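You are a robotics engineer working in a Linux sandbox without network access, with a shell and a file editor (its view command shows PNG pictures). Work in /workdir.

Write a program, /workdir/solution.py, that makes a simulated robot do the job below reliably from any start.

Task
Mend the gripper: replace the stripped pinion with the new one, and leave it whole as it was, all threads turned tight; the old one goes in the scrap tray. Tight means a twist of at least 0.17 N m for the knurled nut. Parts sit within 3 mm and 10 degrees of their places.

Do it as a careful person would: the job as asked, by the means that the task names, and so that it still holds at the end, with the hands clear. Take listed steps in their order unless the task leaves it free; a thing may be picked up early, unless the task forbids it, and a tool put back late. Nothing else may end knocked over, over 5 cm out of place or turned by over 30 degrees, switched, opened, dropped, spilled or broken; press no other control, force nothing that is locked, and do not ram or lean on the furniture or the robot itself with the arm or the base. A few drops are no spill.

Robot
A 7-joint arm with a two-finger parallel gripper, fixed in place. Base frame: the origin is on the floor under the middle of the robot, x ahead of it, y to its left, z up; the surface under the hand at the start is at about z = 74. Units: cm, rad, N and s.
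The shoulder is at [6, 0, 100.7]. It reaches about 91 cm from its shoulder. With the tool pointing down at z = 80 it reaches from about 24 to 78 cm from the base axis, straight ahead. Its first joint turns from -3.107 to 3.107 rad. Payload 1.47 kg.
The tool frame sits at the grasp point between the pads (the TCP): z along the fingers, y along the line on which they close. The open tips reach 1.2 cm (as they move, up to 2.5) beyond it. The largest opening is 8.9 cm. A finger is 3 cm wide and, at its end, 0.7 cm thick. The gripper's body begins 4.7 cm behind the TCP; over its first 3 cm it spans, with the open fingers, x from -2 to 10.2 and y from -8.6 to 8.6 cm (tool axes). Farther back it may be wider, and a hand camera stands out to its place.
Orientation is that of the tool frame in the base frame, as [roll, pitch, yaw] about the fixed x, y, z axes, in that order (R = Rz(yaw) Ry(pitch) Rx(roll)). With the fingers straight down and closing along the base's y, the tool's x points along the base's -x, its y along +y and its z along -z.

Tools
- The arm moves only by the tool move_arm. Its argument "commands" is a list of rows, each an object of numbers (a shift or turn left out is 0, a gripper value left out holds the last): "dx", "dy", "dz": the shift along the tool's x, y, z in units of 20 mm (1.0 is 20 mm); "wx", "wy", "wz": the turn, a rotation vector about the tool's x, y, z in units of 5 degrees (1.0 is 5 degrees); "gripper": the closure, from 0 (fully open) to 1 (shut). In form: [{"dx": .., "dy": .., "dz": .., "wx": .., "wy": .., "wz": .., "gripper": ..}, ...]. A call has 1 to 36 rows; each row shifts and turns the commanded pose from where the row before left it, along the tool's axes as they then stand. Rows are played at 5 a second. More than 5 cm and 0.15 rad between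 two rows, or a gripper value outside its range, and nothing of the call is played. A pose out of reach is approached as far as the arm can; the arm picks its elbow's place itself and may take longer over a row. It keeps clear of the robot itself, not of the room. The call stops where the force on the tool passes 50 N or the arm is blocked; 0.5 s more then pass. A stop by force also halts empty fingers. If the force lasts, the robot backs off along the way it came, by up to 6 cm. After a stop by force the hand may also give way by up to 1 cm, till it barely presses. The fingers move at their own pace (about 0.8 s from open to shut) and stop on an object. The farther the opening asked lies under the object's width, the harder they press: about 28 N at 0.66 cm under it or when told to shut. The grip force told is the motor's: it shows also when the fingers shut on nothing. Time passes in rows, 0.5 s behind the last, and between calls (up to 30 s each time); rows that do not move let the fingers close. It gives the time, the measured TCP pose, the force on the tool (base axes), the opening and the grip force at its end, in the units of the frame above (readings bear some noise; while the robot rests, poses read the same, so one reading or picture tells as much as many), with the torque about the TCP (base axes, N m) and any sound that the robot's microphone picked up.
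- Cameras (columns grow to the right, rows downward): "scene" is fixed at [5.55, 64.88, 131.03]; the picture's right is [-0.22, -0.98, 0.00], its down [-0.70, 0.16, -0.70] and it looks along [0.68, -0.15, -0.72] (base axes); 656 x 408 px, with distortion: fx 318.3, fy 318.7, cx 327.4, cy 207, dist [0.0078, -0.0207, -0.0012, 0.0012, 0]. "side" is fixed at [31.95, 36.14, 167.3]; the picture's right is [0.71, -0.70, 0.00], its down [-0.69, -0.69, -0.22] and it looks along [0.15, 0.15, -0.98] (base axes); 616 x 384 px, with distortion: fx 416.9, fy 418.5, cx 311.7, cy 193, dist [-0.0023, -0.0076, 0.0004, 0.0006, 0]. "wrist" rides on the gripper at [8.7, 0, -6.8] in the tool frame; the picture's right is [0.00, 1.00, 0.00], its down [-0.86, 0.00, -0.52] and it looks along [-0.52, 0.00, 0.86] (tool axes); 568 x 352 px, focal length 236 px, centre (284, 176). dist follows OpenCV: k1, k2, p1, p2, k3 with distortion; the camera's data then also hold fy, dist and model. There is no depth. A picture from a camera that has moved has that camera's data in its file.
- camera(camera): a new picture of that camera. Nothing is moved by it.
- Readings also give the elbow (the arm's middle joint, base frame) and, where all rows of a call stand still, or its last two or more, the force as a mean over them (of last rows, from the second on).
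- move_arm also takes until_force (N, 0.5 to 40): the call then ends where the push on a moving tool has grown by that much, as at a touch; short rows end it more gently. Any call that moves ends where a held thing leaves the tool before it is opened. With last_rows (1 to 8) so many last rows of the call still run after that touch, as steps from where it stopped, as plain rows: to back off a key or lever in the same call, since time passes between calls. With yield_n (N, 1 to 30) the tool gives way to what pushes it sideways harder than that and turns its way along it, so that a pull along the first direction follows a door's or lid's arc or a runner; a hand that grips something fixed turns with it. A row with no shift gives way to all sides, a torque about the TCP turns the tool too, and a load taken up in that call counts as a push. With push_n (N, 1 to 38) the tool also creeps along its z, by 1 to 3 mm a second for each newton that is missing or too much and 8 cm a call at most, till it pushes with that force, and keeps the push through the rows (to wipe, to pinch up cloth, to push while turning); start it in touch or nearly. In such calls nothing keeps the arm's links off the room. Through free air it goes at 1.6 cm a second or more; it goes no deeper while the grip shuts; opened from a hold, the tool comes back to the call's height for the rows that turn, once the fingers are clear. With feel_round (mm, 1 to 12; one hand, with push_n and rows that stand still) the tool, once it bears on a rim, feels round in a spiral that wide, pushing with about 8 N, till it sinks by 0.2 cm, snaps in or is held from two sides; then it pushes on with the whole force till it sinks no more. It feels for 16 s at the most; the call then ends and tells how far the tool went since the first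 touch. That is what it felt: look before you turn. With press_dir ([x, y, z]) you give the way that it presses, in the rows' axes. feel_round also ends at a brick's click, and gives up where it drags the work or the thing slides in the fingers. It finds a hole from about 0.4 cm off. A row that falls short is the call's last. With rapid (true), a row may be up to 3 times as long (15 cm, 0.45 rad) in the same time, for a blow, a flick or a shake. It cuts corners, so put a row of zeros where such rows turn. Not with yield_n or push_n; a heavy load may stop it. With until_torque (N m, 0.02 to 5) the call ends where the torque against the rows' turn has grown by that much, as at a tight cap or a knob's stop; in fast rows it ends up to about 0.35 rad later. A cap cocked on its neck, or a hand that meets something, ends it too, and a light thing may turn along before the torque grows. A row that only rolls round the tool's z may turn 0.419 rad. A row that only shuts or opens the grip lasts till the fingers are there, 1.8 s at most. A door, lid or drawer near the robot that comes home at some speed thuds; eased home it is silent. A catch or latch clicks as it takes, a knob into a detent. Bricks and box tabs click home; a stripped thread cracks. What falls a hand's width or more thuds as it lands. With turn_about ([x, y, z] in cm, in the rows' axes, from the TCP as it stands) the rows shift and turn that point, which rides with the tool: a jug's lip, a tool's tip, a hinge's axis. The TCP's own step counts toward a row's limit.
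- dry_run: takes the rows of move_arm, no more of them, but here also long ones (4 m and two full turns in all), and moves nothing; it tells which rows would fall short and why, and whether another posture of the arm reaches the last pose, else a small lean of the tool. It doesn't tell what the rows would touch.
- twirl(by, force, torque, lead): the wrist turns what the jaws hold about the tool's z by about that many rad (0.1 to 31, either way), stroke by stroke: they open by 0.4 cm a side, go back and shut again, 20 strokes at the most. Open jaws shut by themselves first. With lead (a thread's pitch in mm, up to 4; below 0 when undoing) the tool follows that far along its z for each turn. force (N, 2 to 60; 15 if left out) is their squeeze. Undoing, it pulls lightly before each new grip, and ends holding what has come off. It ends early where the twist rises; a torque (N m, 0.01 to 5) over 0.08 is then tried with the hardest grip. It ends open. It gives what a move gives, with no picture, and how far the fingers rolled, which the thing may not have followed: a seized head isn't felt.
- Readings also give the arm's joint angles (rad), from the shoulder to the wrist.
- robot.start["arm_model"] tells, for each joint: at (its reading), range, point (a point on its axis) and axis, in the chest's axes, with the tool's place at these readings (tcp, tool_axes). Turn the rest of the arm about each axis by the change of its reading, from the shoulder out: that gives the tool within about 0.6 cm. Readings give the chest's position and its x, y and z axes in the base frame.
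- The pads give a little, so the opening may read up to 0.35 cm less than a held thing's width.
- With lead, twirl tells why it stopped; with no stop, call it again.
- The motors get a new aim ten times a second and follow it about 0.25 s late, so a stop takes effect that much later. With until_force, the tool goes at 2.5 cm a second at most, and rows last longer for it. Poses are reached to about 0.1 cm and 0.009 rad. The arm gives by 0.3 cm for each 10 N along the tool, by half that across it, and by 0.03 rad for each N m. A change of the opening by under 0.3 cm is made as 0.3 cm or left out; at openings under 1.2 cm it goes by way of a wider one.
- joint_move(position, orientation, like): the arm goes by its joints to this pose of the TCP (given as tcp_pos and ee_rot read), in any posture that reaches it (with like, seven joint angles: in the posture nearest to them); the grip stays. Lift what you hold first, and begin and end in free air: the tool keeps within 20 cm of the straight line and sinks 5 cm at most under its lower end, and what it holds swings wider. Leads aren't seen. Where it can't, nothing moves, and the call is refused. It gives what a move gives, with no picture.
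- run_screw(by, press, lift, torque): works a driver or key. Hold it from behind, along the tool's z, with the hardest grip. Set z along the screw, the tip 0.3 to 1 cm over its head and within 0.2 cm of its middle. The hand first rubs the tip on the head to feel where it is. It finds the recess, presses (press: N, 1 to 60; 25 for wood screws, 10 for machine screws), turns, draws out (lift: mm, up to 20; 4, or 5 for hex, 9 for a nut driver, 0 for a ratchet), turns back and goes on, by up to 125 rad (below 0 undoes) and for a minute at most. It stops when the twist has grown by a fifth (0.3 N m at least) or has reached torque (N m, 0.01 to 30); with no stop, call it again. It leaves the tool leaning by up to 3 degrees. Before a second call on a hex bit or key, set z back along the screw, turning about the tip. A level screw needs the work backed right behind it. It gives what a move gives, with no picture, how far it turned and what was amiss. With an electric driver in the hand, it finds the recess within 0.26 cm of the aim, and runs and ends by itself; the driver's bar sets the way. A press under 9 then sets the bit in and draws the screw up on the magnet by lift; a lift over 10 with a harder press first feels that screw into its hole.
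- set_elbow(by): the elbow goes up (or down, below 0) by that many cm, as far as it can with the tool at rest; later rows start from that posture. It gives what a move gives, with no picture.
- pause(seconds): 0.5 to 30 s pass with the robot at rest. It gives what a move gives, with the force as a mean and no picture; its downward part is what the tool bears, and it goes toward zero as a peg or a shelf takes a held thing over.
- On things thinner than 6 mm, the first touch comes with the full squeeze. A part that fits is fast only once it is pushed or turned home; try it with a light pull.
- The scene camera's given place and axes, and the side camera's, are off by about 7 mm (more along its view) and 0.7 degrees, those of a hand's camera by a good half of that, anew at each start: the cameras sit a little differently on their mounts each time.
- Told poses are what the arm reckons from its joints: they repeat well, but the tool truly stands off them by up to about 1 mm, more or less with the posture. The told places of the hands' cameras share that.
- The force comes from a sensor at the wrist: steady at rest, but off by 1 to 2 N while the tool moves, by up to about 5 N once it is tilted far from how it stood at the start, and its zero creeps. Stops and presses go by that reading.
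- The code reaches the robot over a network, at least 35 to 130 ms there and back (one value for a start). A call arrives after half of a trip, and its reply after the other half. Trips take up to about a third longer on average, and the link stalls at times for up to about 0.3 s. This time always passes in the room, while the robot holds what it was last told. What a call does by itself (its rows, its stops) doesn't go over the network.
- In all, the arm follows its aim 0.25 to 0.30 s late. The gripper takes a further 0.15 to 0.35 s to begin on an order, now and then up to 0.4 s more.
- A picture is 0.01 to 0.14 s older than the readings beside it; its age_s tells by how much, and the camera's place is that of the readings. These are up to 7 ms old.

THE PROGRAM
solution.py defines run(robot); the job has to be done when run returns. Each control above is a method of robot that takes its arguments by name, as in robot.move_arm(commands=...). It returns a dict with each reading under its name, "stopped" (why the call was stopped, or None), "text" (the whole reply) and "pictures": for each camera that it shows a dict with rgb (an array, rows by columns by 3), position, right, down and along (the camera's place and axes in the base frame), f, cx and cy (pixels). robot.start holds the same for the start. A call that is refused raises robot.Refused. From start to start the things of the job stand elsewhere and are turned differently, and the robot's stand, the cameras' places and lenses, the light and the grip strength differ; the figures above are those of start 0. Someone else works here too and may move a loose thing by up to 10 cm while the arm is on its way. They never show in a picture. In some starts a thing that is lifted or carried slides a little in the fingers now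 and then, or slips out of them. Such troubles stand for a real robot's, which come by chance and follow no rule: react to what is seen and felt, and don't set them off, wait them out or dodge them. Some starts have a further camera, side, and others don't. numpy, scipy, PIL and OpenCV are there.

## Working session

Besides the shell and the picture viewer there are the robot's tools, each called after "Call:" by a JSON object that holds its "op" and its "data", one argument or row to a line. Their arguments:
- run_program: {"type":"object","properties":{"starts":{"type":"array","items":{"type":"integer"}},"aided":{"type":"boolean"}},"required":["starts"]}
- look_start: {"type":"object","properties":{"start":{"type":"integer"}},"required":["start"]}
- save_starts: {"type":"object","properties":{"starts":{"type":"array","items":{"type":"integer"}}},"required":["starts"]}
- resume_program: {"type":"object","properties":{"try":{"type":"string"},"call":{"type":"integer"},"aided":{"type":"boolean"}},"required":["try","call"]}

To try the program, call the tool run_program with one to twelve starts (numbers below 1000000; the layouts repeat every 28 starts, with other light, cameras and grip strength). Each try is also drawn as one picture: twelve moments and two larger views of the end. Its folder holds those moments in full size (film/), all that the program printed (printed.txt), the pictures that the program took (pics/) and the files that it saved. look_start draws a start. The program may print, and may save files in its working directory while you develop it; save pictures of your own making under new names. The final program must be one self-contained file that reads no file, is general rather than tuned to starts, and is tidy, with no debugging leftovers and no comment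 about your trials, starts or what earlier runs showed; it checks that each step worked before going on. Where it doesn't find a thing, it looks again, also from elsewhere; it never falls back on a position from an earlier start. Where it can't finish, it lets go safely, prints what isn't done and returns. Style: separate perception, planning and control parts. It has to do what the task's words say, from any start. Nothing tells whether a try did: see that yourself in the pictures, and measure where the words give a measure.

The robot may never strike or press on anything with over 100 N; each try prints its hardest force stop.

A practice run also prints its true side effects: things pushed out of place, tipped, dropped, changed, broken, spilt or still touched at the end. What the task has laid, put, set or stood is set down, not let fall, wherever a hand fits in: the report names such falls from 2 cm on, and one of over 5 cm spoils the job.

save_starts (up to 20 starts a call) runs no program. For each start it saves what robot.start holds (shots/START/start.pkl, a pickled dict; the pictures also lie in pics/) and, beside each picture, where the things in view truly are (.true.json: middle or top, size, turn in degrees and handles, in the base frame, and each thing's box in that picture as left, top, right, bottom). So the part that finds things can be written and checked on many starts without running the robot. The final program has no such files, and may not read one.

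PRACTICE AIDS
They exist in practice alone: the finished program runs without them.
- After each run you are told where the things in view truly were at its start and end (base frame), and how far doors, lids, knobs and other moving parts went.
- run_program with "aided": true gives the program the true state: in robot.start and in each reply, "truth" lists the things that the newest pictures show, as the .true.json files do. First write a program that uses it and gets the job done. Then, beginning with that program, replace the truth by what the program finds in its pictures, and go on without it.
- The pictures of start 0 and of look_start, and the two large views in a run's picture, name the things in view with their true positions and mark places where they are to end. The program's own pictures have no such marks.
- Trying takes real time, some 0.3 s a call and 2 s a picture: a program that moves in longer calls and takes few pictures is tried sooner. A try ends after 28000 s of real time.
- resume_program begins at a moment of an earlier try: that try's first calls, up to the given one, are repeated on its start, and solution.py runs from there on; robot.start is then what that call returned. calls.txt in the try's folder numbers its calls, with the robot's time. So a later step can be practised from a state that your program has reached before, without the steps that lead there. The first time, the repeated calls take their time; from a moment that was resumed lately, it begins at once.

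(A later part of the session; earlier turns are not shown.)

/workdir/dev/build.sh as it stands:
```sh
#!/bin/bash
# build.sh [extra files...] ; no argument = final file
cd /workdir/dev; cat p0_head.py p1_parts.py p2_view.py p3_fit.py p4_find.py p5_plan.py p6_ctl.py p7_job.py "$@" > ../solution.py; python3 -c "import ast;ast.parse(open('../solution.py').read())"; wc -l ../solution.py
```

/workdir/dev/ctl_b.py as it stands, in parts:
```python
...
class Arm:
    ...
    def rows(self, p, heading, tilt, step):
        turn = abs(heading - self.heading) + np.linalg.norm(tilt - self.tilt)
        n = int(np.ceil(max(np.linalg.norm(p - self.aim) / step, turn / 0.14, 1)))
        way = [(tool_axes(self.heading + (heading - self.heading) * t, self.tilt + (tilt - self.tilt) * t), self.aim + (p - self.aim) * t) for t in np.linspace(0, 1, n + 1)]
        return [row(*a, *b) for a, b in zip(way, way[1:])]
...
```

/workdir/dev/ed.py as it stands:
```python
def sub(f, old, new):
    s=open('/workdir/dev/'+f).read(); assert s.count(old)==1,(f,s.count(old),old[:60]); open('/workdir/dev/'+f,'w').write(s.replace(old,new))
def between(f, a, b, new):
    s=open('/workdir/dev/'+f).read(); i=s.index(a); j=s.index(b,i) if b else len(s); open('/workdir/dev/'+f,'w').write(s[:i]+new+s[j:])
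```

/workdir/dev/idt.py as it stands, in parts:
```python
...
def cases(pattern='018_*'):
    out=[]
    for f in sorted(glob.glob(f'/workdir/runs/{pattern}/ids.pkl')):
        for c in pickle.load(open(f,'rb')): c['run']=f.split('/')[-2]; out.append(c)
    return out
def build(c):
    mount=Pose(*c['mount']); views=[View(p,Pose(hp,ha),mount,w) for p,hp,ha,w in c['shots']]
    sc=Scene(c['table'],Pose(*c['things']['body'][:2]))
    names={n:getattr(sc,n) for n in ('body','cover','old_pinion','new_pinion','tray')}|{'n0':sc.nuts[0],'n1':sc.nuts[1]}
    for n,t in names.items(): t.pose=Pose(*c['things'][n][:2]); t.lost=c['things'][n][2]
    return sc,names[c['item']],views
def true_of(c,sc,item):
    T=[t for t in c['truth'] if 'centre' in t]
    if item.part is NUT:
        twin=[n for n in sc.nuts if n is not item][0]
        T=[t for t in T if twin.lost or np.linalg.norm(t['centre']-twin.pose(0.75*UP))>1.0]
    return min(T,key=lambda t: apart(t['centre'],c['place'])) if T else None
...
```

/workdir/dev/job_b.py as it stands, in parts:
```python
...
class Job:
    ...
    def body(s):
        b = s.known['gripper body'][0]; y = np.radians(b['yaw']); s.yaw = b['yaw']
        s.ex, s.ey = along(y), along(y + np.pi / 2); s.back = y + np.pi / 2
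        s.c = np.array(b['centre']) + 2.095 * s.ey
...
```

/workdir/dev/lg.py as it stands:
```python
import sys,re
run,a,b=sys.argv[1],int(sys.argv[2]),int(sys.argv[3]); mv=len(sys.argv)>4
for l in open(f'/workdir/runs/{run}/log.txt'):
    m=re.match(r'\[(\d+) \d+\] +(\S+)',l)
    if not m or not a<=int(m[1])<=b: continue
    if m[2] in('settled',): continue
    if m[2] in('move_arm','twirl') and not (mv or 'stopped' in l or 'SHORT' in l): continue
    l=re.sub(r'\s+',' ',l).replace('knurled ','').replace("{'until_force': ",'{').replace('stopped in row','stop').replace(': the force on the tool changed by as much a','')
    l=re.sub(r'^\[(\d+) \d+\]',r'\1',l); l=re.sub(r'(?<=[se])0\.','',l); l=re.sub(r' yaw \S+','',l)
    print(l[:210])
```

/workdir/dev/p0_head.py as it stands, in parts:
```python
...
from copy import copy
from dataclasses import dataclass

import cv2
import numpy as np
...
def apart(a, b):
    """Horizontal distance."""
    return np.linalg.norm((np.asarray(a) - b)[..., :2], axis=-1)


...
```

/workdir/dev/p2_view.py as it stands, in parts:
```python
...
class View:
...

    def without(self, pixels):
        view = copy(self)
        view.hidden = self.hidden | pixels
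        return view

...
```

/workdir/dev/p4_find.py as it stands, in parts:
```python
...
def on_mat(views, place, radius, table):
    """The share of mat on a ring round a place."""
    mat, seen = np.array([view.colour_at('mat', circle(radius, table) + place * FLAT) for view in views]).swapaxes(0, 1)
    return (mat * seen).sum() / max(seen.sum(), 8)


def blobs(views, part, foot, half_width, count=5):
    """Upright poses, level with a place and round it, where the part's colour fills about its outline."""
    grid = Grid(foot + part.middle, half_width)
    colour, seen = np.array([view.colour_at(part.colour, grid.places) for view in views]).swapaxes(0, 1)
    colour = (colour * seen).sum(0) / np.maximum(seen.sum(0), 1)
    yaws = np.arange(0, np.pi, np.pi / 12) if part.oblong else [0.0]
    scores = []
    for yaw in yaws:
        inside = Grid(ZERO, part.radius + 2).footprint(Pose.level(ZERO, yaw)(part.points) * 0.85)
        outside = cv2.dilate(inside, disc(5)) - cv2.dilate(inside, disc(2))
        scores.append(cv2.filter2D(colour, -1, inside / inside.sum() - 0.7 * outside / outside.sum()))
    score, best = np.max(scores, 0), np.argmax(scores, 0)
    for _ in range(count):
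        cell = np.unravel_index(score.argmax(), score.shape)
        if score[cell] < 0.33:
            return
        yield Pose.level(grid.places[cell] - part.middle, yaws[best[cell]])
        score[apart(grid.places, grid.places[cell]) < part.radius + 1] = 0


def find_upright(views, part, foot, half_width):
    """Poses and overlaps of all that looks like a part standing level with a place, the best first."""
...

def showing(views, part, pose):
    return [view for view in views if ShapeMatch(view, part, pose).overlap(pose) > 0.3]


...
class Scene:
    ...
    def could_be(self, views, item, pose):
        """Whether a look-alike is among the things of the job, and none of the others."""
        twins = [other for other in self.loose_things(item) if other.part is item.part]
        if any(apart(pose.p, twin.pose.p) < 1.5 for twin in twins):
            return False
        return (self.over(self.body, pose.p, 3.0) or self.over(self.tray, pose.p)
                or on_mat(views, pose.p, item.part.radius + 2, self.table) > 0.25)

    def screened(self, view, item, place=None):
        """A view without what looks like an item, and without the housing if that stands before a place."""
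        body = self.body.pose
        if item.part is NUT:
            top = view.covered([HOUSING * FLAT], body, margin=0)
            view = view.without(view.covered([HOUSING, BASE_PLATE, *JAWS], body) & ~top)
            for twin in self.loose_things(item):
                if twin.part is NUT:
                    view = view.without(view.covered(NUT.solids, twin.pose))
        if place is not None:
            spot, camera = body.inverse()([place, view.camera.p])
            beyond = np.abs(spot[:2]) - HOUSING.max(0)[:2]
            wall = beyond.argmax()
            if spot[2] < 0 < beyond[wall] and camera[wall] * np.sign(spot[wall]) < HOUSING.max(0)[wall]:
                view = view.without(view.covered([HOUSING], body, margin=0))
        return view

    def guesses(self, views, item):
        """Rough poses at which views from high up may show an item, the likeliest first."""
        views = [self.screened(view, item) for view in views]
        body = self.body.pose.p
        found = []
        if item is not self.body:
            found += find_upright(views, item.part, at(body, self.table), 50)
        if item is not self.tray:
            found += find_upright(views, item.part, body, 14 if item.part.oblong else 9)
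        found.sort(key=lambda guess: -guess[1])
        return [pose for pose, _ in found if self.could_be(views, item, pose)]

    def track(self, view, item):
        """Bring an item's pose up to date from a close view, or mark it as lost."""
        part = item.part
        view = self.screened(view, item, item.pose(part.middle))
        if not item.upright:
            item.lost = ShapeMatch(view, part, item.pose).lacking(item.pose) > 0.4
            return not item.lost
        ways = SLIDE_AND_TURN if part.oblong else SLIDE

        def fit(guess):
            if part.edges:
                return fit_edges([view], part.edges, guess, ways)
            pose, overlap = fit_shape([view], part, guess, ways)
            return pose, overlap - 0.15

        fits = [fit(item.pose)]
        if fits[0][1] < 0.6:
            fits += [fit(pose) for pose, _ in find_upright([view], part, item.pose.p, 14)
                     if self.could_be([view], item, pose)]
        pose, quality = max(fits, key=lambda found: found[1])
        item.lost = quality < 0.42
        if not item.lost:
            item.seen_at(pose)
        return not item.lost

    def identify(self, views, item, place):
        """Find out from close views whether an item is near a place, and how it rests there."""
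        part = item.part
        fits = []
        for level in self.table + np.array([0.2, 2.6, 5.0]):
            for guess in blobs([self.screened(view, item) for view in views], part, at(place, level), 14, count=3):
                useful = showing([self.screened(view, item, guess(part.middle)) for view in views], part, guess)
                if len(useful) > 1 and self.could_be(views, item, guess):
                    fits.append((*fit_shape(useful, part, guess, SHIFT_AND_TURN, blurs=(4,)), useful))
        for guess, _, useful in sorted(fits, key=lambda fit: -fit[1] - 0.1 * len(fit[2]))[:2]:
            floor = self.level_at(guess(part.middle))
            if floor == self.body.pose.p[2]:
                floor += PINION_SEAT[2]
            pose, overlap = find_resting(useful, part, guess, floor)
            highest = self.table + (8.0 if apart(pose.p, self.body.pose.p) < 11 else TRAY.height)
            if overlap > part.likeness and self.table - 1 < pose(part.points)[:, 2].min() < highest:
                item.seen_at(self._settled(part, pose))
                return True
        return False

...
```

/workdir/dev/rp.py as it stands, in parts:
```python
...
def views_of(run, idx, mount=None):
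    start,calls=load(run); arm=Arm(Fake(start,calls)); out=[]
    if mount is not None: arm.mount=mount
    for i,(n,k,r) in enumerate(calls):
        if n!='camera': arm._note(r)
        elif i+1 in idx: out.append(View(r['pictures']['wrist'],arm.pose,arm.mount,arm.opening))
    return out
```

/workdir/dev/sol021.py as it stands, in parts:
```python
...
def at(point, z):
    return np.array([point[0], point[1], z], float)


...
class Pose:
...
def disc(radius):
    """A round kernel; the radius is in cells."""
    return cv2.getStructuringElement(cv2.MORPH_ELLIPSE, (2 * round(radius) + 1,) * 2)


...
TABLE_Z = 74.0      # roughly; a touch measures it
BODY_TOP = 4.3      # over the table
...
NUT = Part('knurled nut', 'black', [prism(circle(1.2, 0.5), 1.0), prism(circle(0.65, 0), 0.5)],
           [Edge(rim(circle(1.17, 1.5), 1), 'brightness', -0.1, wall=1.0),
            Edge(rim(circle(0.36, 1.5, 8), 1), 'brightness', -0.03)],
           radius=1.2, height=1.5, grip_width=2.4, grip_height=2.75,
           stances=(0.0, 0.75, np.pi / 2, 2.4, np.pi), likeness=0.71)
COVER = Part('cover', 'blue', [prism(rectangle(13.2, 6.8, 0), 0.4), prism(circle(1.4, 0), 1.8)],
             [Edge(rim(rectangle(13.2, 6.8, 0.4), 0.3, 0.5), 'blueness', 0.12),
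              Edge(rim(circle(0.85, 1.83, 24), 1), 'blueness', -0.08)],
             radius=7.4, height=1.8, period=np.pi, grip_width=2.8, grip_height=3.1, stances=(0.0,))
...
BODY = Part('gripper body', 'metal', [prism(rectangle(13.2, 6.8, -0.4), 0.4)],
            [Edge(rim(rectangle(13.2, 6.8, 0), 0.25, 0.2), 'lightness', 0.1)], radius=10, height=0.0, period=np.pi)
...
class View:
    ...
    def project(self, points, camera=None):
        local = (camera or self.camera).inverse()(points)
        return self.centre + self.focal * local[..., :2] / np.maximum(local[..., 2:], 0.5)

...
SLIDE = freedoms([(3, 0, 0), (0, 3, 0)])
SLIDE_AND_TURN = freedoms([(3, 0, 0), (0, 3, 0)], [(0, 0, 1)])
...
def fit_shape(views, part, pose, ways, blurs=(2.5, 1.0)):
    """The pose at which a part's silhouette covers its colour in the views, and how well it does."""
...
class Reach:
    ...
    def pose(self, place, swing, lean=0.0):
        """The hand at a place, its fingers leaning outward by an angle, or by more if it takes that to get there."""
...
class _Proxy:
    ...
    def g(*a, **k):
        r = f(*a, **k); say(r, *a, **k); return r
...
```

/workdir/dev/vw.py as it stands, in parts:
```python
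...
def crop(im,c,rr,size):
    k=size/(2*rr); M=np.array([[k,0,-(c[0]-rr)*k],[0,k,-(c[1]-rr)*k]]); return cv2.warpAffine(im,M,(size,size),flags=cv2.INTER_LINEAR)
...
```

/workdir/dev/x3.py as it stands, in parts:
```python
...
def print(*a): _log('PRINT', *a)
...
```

View /tmp/a.png

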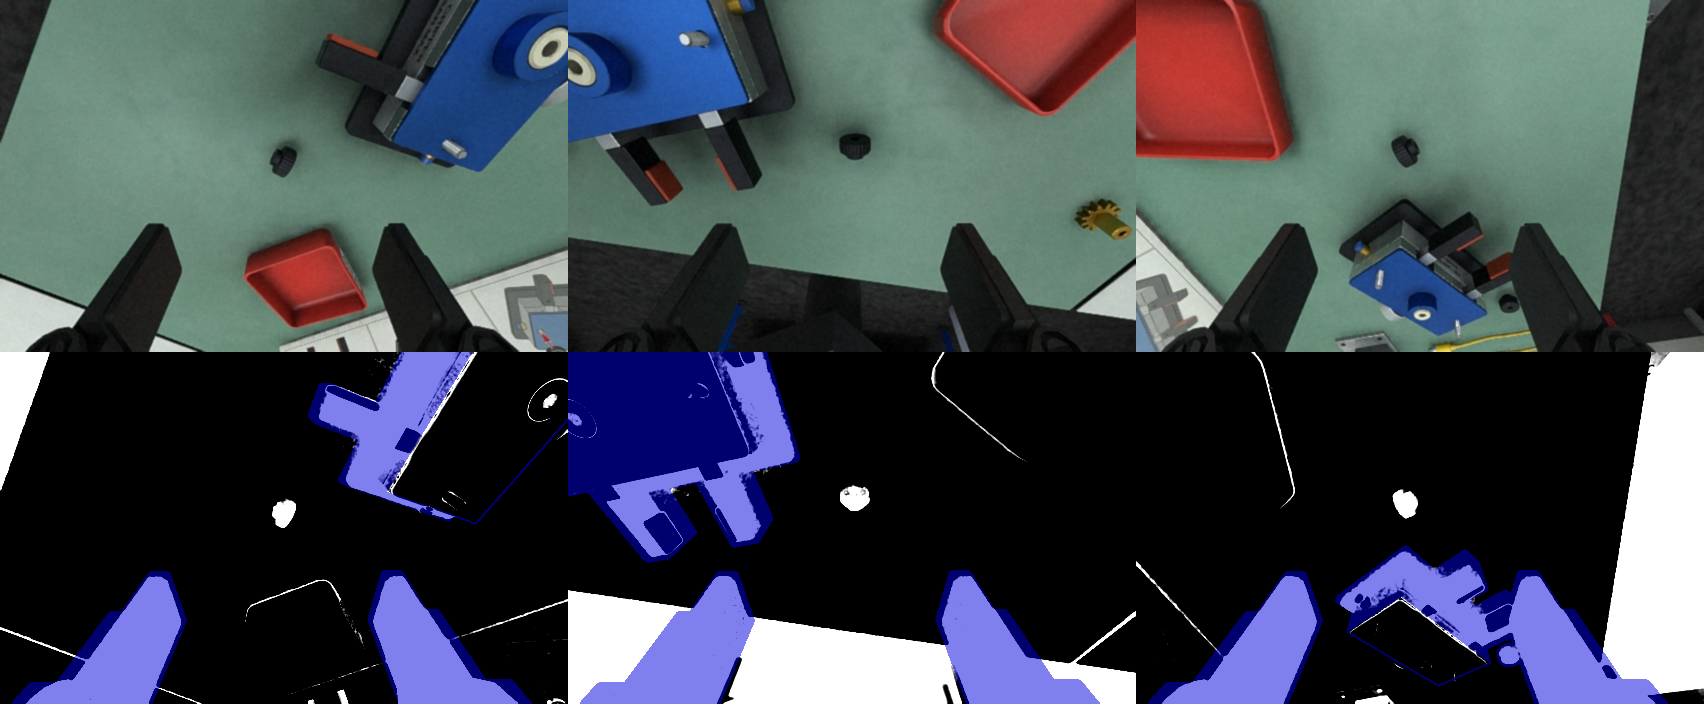

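```bash
cd /workdir/dev; cat ed.py rp.py | head -50; python3 idt.py '021_*' > /tmp/id_before.txt; python3 - <<'E'
from ed import *
sub('p2_view.py','''    def without(self, pixels):''','''    def backdrop(self, name):
        """The patches of a colour that run out of the picture."""
        patches = cv2.morphologyEx(np.uint8((self.maps[name] > 0.5) & ~self.hidden), cv2.MORPH_OPEN, disc(2))
        labels = cv2.connectedComponents(patches)[1]
        border = np.concatenate([labels[0], labels[-1], labels[:, 0], labels[:, -1]])
        return cv2.dilate(np.uint8(np.isin(labels, border[border > 0])), disc(2)) > 0

    def without(self, pixels):''')
sub('p4_find.py','''body) & ~top)
''','''body) & ~top)
            view = view.without(view.backdrop(NUT.colour))
''')
E
python3 idt.py '021_*' > /tmp/id_after.txt; diff <(cut -c1-200 /tmp/id_before.txt | sed 's/ [0-9. ]*s / /') <(cut -c1-200 /tmp/id_after.txt| sed 's/ [0-9. ]*s / /')
```

```text
def sub(f, old, new):
    s=open('/workdir/dev/'+f).read(); assert s.count(old)==1,(f,s.count(old),old[:60]); open('/workdir/dev/'+f,'w').write(s.replace(old,new))
def between(f, a, b, new):
    s=open('/workdir/dev/'+f).read(); i=s.index(a); j=s.index(b,i) if b else len(s); open('/workdir/dev/'+f,'w').write(s[:i]+new+s[j:])
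from pl import *
import pickle
def load(run):
    return pickle.load(open(f'/workdir/runs/{run}/rec.pkl','rb'))
class Fake:
    class Refused(Exception): pass
    def __init__(s, start, calls): s.start=start; s.calls=calls; s.i=0
    def __getattr__(s, name):
        def call(**kw):
            n,k,r=s.calls[s.i]; s.i+=1
            assert n==name,(s.i,n,name)
            return r
        return call
def views_of(run, idx, mount=None):
    start,calls=load(run); arm=Arm(Fake(start,calls)); out=[]
    if mount is not None: arm.mount=mount
    for i,(n,k,r) in enumerate(calls):
        if n!='camera': arm._note(r)
        elif i+1 in idx: out.append(View(r['pictures']['wrist'],arm.pose,arm.mount,arm.opening))
    return out
10c10
<  9 start1:483 n1 False true local [11.6 -8.7 -3.1] off 0.7 tilt 90
---
>  9 start1:483 n1 True  true local [11.6 -8.7 -3.1] off 0.7 tilt 90 | lean 90 err [-0.17 -0.09 -0.01] low 0.00
45c45
< 44 start14:71 n0 True  true local [-0.5 10.3 -3.6] off 8.7 tilt 180 | lean 180 err [-0.03  0.   -0.03] low 0.00
---
> 44 start14:71 n0 True  true local [-0.5 10.3 -3.6] off 8.7 tilt 180 | lean 180 err [-0.01  0.01 -0.03] low 0.00
51c51
< 50 start14:261 n0 False true local [-2.4 11.4 -3.1] off 1.2 tilt 90
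---
> 50 start14:261 n0 True  true local [-2.4 11.4 -3.1] off 1.2 tilt 90 | lean 90 err [-0.04  0.15  0.02] low 0.00
```

```bash
cd /workdir/dev; python3 - <<'E'
from idt import *
C=cases('021_*')
for k,idx in ((9,[[487,489,491],[496,498,500]]),(173,[[410,412,414],[419,421,423],[427,429,431],[436,438,440]])):
    c=C[k]; sc,item,views=build(c); t=true_of(c,sc,item); print(t['centre'])
    for ii in idx:
        V=views_of(c['run'],ii,Pose(*c['mount']))
        print([g.p for g in sc.guesses(V,item)], [(p.p,round(o,2)) for p,o in find_upright([sc.screened(v,item) for v in V],NUT,at(sc.body.pose.p,sc.table),50)])
E
```

```text
[38.0, 50.2, 75.2]
[] [(array([74.019, 88.588, 74.014]), 0.5), (array([74.02 , 88.522, 74.014]), 0.5)]
[] []
[19.0, 55.6, 75.2]
[] [(array([77.167, 66.271, 74.054]), 0.65)]
[] []
[] [(array([80.571, 63.867, 74.054]), 0.61)]
[] [(array([63.845, 76.009, 74.054]), 0.66)]
```

```bash
cd /workdir/dev; python3 - <<'E'
from idt import *
from vw import crop
C=cases('021_*'); rows=[]
for k,idx in ((9,[[487,489,491],[496,498,500]]),(173,[[410,412,414],[419,421,423]])):
    c=C[k]; sc,item,views=build(c); t=true_of(c,sc,item); print(t['centre'])
    for ii in idx:
        V=[sc.screened(v,item) for v in views_of(c['run'],ii,Pose(*c['mount']))]; r=[]
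        print([g.p for g in blobs(V,NUT,at(sc.body.pose.p,sc.table),50,count=12)])
        for v in V:
            p=v.project(np.array(t['centre'])); m=np.dstack([v.maps['black']*255]*3); m[v.hidden]=m[v.hidden]*0.5+[0,0,110]
            r.append(np.hstack([crop(np.clip(v.rgb,0,255).astype(np.uint8),p,25,200),crop(m.astype(np.uint8),p,25,200)]))
        rows.append(np.hstack(r))
cv2.imwrite('/tmp/a.png',np.vstack(rows)[...,::-1])
E
```

```text
[38.0, 50.2, 75.2]
[array([75.018, 89.657, 74.014]), array([73.418, 88.057, 74.014]), array([ 11.018, 104.457,  74.014]), array([18.218, 96.457, 74.014]), array([73.818, 58.457, 74.014]), array([20.618, 88.457, 74.014]), array([27.018, 82.857, 74.014]), array([77.018, 53.257, 74.014]), array([72.618, 79.257, 74.014]), array([ 15.818, 100.057,  74.014]), array([-0.582, 98.057, 74.014]), array([ 12.218, 102.457,  74.014])]
[array([  4.618, 112.457,  74.014]), array([66.618, 68.057, 74.014]), array([ 12.218, 101.657,  74.014]), array([72.618, 60.457, 74.014]), array([27.018, 83.257, 74.014]), array([17.418, 97.257, 74.014]), array([78.618, 61.657, 74.014]), array([66.218, 73.257, 74.014]), array([19.018, 95.657, 74.014]), array([28.618, 84.857, 74.014]), array([78.218, 51.657, 74.014]), array([75.018, 56.057, 74.014])]
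[19.0, 55.6, 75.2]
[array([77.188, 66.414, 74.054]), array([92.388, 50.014, 74.054]), array([15.588, 90.014, 74.054]), array([71.188, 53.214, 74.054]), array([69.188, 57.214, 74.054]), array([92.388, 41.614, 74.054]), array([23.988, 77.614, 74.054]), array([30.388, 72.814, 74.054]), array([24.388, 88.814, 74.054]), array([84.788, 48.814, 74.054]), array([20.388, 85.614, 74.054]), array([79.188, 47.614, 74.054])]
[array([92.388,  0.014, 74.054]), array([89.188, 51.214, 74.054]), array([30.388, 72.814, 74.054]), array([13.988, 91.214, 74.054]), array([77.988, 78.014, 74.054]), array([83.188, 49.214, 74.054]), array([79.588, 74.814, 74.054]), array([75.988, 82.414, 74.054]), array([65.988, 93.214, 74.054]), array([19.588, 86.814, 74.054]), array([91.188, 42.414, 74.054]), array([92.388, 79.214, 74.054])]
```

View /tmp/a.png

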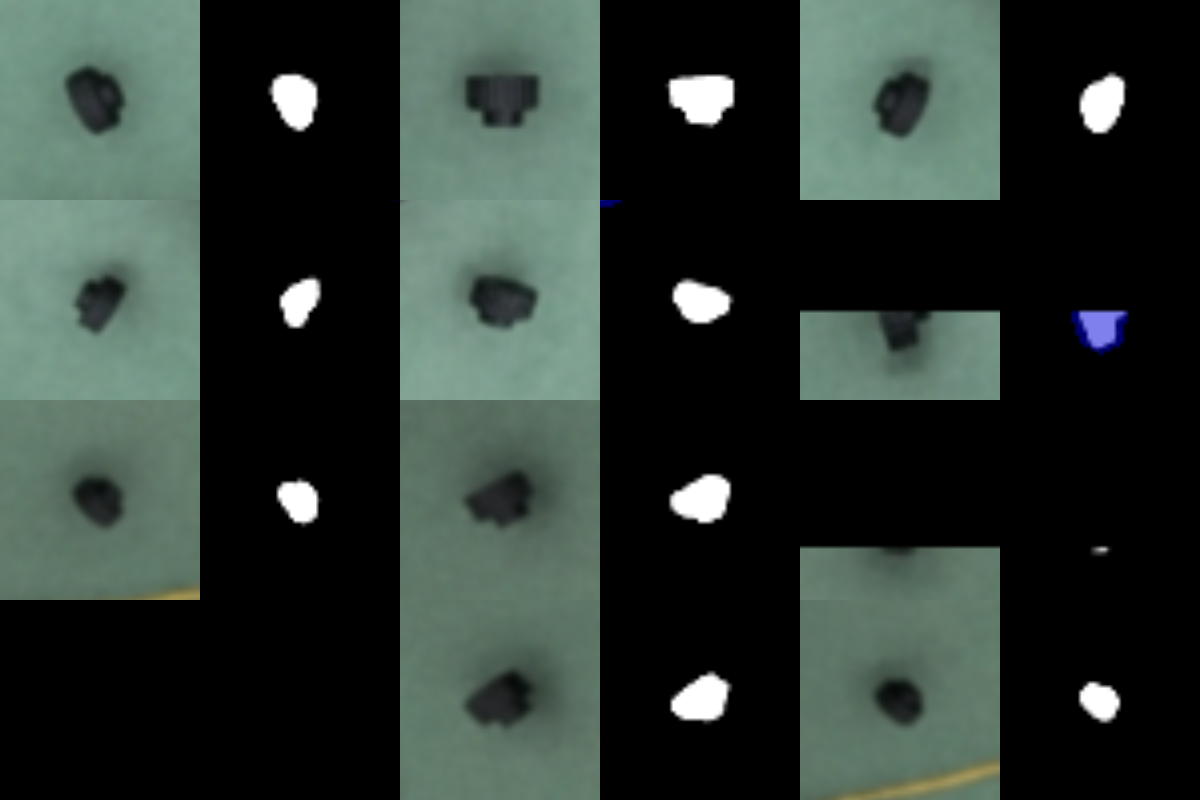

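```bash
cd /workdir/dev; python3 - <<'E'
from ed import *
sub('p0_head.py','''from dataclasses import dataclass
''','''from dataclasses import dataclass
from functools import partial
''')
sub('p4_find.py','''def blobs(views, part, foot, half_width, count=5):
    """Upright poses, level with a place and round it, where the part's colour fills about its outline."""''','''def blobs(views, part, foot, half_width, plausible, count):
    """Plausible upright poses, level with a place and round it, where the part's colour fills about its outline."""''')
between('p4_find.py','''    for _ in range(count):
        cell =''','def showing(','''    poses = []
    while len(poses) < count and score.max() > 0.33:
        cell = np.unravel_index(score.argmax(), score.shape)
        poses += filter(plausible, [Pose.level(grid.places[cell] - part.middle, yaws[best[cell]])])
        score[apart(grid.places, grid.places[cell]) < part.radius + 1] = 0
    return poses


def find_upright(views, part, foot, half_width, plausible):
    """Poses and overlaps of all that looks like a part standing level with a place, the best first."""
    found = []
    for pose in blobs(views, part, foot, half_width, plausible, count=5 if part.oblong else 10):
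        useful = showing(views, part, pose)
        if useful:
            pose, overlap = fit_shape(useful, part, pose, SLIDE_AND_TURN if part.oblong else SLIDE)
            found.append((pose, overlap - (0.1 if len(useful) == 1 < len(views) else 0.0)))
    return sorted((fit for fit in found if fit[1] > 0.45 and plausible(fit[0])), key=lambda fit: -fit[1])


def find_covers(views, near, half_width):
    """Poses and overlaps of all that looks like the cover on its body, which stands on the mat."""
    return find_upright(views, COVER, at(near, TABLE_Z + BODY_TOP), half_width,
                        lambda pose: on_mat(views, pose.p, BODY.radius + 2, TABLE_Z) > 0.25)


''')
between('p4_find.py','''        body = self.body.pose.p
        found = []''','''    def track(''','''        body, plausible = self.body.pose.p, partial(self.could_be, views, item)
        found = []
        if item is not self.body:
            found += find_upright(views, item.part, at(body, self.table), 50, plausible)
        if item is not self.tray:
            found += find_upright(views, item.part, body, 14 if item.part.oblong else 9, plausible)
        return [pose for pose, _ in sorted(found, key=lambda guess: -guess[1])]

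''')
sub('p4_find.py','''            fits += [fit(pose) for pose, _ in find_upright([view], part, item.pose.p, 14)
                     if self.could_be([view], item, pose)]''','''            nearby = find_upright([view], part, item.pose.p, 14, partial(self.could_be, [view], item))
            fits += [fit(pose) for pose, _ in nearby]''')
sub('p4_find.py','''        part = item.part
        fits = []
        for level in self.table + np.array([0.2, 2.6, 5.0]):
            for guess in blobs([self.screened(view, item) for view in views], part, at(place, level), 14, count=3):''','''        part, screened = item.part, [self.screened(view, item) for view in views]
        fits = []
        for level in self.table + np.array([0.2, 2.6, 5.0]):
            for guess in blobs(screened, part, at(place, level), 14, partial(self.could_be, views, item), count=3):''')
sub('p4_find.py','''                if len(useful) > 1 and self.could_be(views, item, guess):''','''                if len(useful) > 1:''')
E
python3 - <<'E'
from idt import *
C=cases('021_*')
for k,idx in ((9,[[487,489,491],[496,498,500]]),(173,[[410,412,414],[419,421,423],[427,429,431],[436,438,440]])):
    c=C[k]; sc,item,views=build(c); t=true_of(c,sc,item); print(t['centre'])
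    for ii in idx:
        V=views_of(c['run'],ii,Pose(*c['mount'])); t0=time.time()
        print([g.p.round(1).tolist() for g in sc.guesses(V,item)], time.time()-t0)
E
```

```text
[38.0, 50.2, 75.2]
[[38.1, 50.3, 74.0]] 0.13836431503295898
[[38.1, 50.1, 74.0]] 0.1674339771270752
[19.0, 55.6, 75.2]
[[19.0, 55.6, 74.1]] 0.1386556625366211
[[18.9, 55.6, 74.1]] 0.18276309967041016
[[19.2, 55.6, 74.1]] 0.18089985847473145
[[18.7, 55.7, 74.1]] 0.16409993171691895
```

```bash
cd /workdir/dev; python3 - <<'E'
from ed import *
sub('p4_find.py','''        poses += filter(plausible, [Pose.level(grid.places[cell] - part.middle, yaws[best[cell]])])
''','''        pose = Pose.level(grid.places[cell] - part.middle, yaws[best[cell]])
        if plausible(pose):
            poses.append(pose)
''')
E
python3 lg.py 021_start8 259 326 | cut -c1-220; python3 lg.py 021_start14 624 648 | cut -c1-220;  python3 lg.py 021_start8 195 228 | cut -c1-220; cat t28.py
```

```text
259 DROP nut [19.3, 0.0, -3.1] 90 
259 PRINT Looking for the nut. 
272 identify nut True place [38.59 44.04 83.8 ] [51.4 42.2 75.22] lean 90.0 s69 s71 s70 s70 s70 s64 s71 s70 s71 s69 s72 s72 s72 s71 | true-est [-0.14 -0.36 -0.02] tilt 90 
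282 identify nut True place [51.4 42.2 75.22] [50.27 42.04 75.94] lean 137.5 s71 s74 s74 s74 s73 s73 s73 s74 s72 s72 s74 s74 s74 s74 | true-est [-0.01 -0.22 -0.19] tilt 90 
286 track nut False [50.27 42.04 75.94] lean 137.5 | true-est [-0.01 -0.22 -0.19] tilt 90 
286 PRINT Looking for the nut. 
299 identify nut False place [50.27 42.04 75.94] [50.27 42.04 75.94] lean 137.5 s65 s65 s65 s65 s65 s65 s59 s65 s65 s62 s70 s70 s70 s66 | true-est [-0.01 -0.22 -0.19] tilt 90 
307 guesses nut [array([55.62, 60.58, 74.02]), array([50.77, 42.56, 74.02])] s72 s62 | true-est [ 0.18 0.02 -0.07] tilt 180 
319 identify nut True place [55.62 60.58 74.02] [55.91 60.72 75.52] lean 180.0 s77 s89 s86 s89 s88 s88 s87 s89 s89 s88 s89 s89 s89 s89 | true-est [-0.11 -0.12 -0.07] tilt 180 
319 PRINT Trying again: there is no room for the fingers round the nut. 
320 PRINT Trying again: there is no room for the fingers round the nut. 
321 PRINT Trying again: there is no room for the fingers round the nut. 
322 PRINT Trying again: there is no room for the fingers round the nut. 
323 PRINT Trying again: there is no room for the fingers round the nut. 
324 EPISODE 259-324 knu [19.3, 0.0, -3.1] 90 -> FAILED too many setbacks with ['there is no room for the fin', 'there is no room for the fin', 'there is no room for the fin', 'there is no room for the fin', 'th
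624 DROP nut [20.6, 12.8, -3.6] 180 
624 PRINT Looking for the nut. 
631 identify nut True place [49.35 52.54 83.86] [58.93 67.75 75.48] lean 180.0 s75 s77 s76 s80 s80 s80 s73 s65 s65 s77 s84 s79 s79 s79 | true-est [-0.03 -0.05 -0.03] tilt 180 
641 identify nut True place [58.93 67.75 75.48] [58.9 67.62 75.48] lean 180.0 s84 s83 s83 s80 s80 s81 s81 s81 s83 s81 s81 s82 s82 s81 | true-est [ 0. 0.08 -0.03] tilt 180 
641 PRINT Trying again: there is no room for the fingers round the nut. 
642 PRINT Trying again: there is no room for the fingers round the nut. 
643 PRINT Trying again: there is no room for the fingers round the nut. 
644 PRINT Trying again: there is no room for the fingers round the nut. 
645 PRINT Trying again: there is no room for the fingers round the nut. 
646 EPISODE 624-646 knu [20.6, 12.8, -3.6] 180 -> FAILED too many setbacks with ['there is no room for the fin', 'there is no room for the fin', 'there is no room for the fin', 'there is no room for the fin', '
195 DROP nut [20.0, 19.2, -3.6] 180 
195 PRINT Looking for the nut. 
202 identify nut False place [38.07 49.33 83.72] [38.07 49.33 83.72] lean 10.1 | true-est [-11.6 -1.11 -5.06] tilt 0 
210 guesses nut [array([55.6 , 60.7 , 74.02])] s68 s70 s34 s46 | true-est [ 0.2 -0.1 -0.07] tilt 180 
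221 identify nut True place [55.6 60.7 74.02] [55.9 60.72 75.52] lean 180.0 s77 s89 s88 s89 s89 s88 s87 s89 s89 s88 s89 s89 s89 s89 | true-est [-0.1 -0.12 -0.07] tilt 180 
221 PRINT Trying again: there is no room for the fingers round the nut. 
222 PRINT Trying again: there is no room for the fingers round the nut. 
223 PRINT Trying again: there is no room for the fingers round the nut. 
224 PRINT Trying again: there is no room for the fingers round the nut. 
225 PRINT Trying again: there is no room for the fingers round the nut. 
226 EPISODE 195-226 knu [20.0, 19.2, -3.6] 180 -> FAILED too many setbacks with ['there is no room for the fin', 'there is no room for the fin', 'there is no room for the fin', 'there is no room for the fin', '
from idt import *
C=cases('020_*')
want=[('start1',161),('start22',74),('start3',77),('start13',409),('start22',477),('start23',455),('start19',737),('start2',663),('start16',80),('start13',100),('start0',147),('start19',260),('start11',382-60),('start3',370),('start8',430),('start8',340),('start1',460),('start8',80)]
def f(w):
    c=min((c for c in C if c['run'][4:]==w[0]),key=lambda c:abs(c['call']-w[1])); sc,item,views=build(c)
    st,calls=load(c['run']); arm=Arm(Fake(st,calls)); s0,wide=Survey(arm).carry_out(); P=Handler(arm,s0,wide).planner; P.scene=sc
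    if not sc.identify(views,item,c['place']): return f'{w} not found'
    s=f"{w[0]}:{c['call']} {c['item'][:3]} {sc.body.pose.inverse()(item.pose(item.part.middle)).round(1)} lean {np.degrees(item.pose.lean):.0f} d {apart(item.pose.p,arm.reach.shoulder):.0f}"
    t0=time.time()
    try: h=P.grasp(item)
    except Setback: return s+' NO ROOM'
    t1=time.time(); g=h.inverse()@item.pose; k=P.parking(item,g)
    return s+f" -> swing {P.reach.swing(h):.1f} hlean {h.lean:.2f} bite {P._bite(item,h):.2f} mid {g(item.part.middle).round(1)} griplean {np.degrees(g.lean):.0f} near {P._nearness(P.opening_for(item),item)(h)} | park lean {k.lean:.2f} res {np.degrees((k@g).lean):.0f} d {apart(k.p,arm.reach.shoulder):.0f} near {P._nearness(4,item)(k)} t {t1-t0:.1f} {time.time()-t1:.1f}"
from multiprocessing import Pool
cv2.setNumThreads(1)
with Pool(2) as p:
    for s in p.imap(f,want): print(s)
```

```bash
cd /workdir/dev; ./build.sh tail.py; cp ../solution.py sol022.py
```

```text
1615 ../solution.py
```

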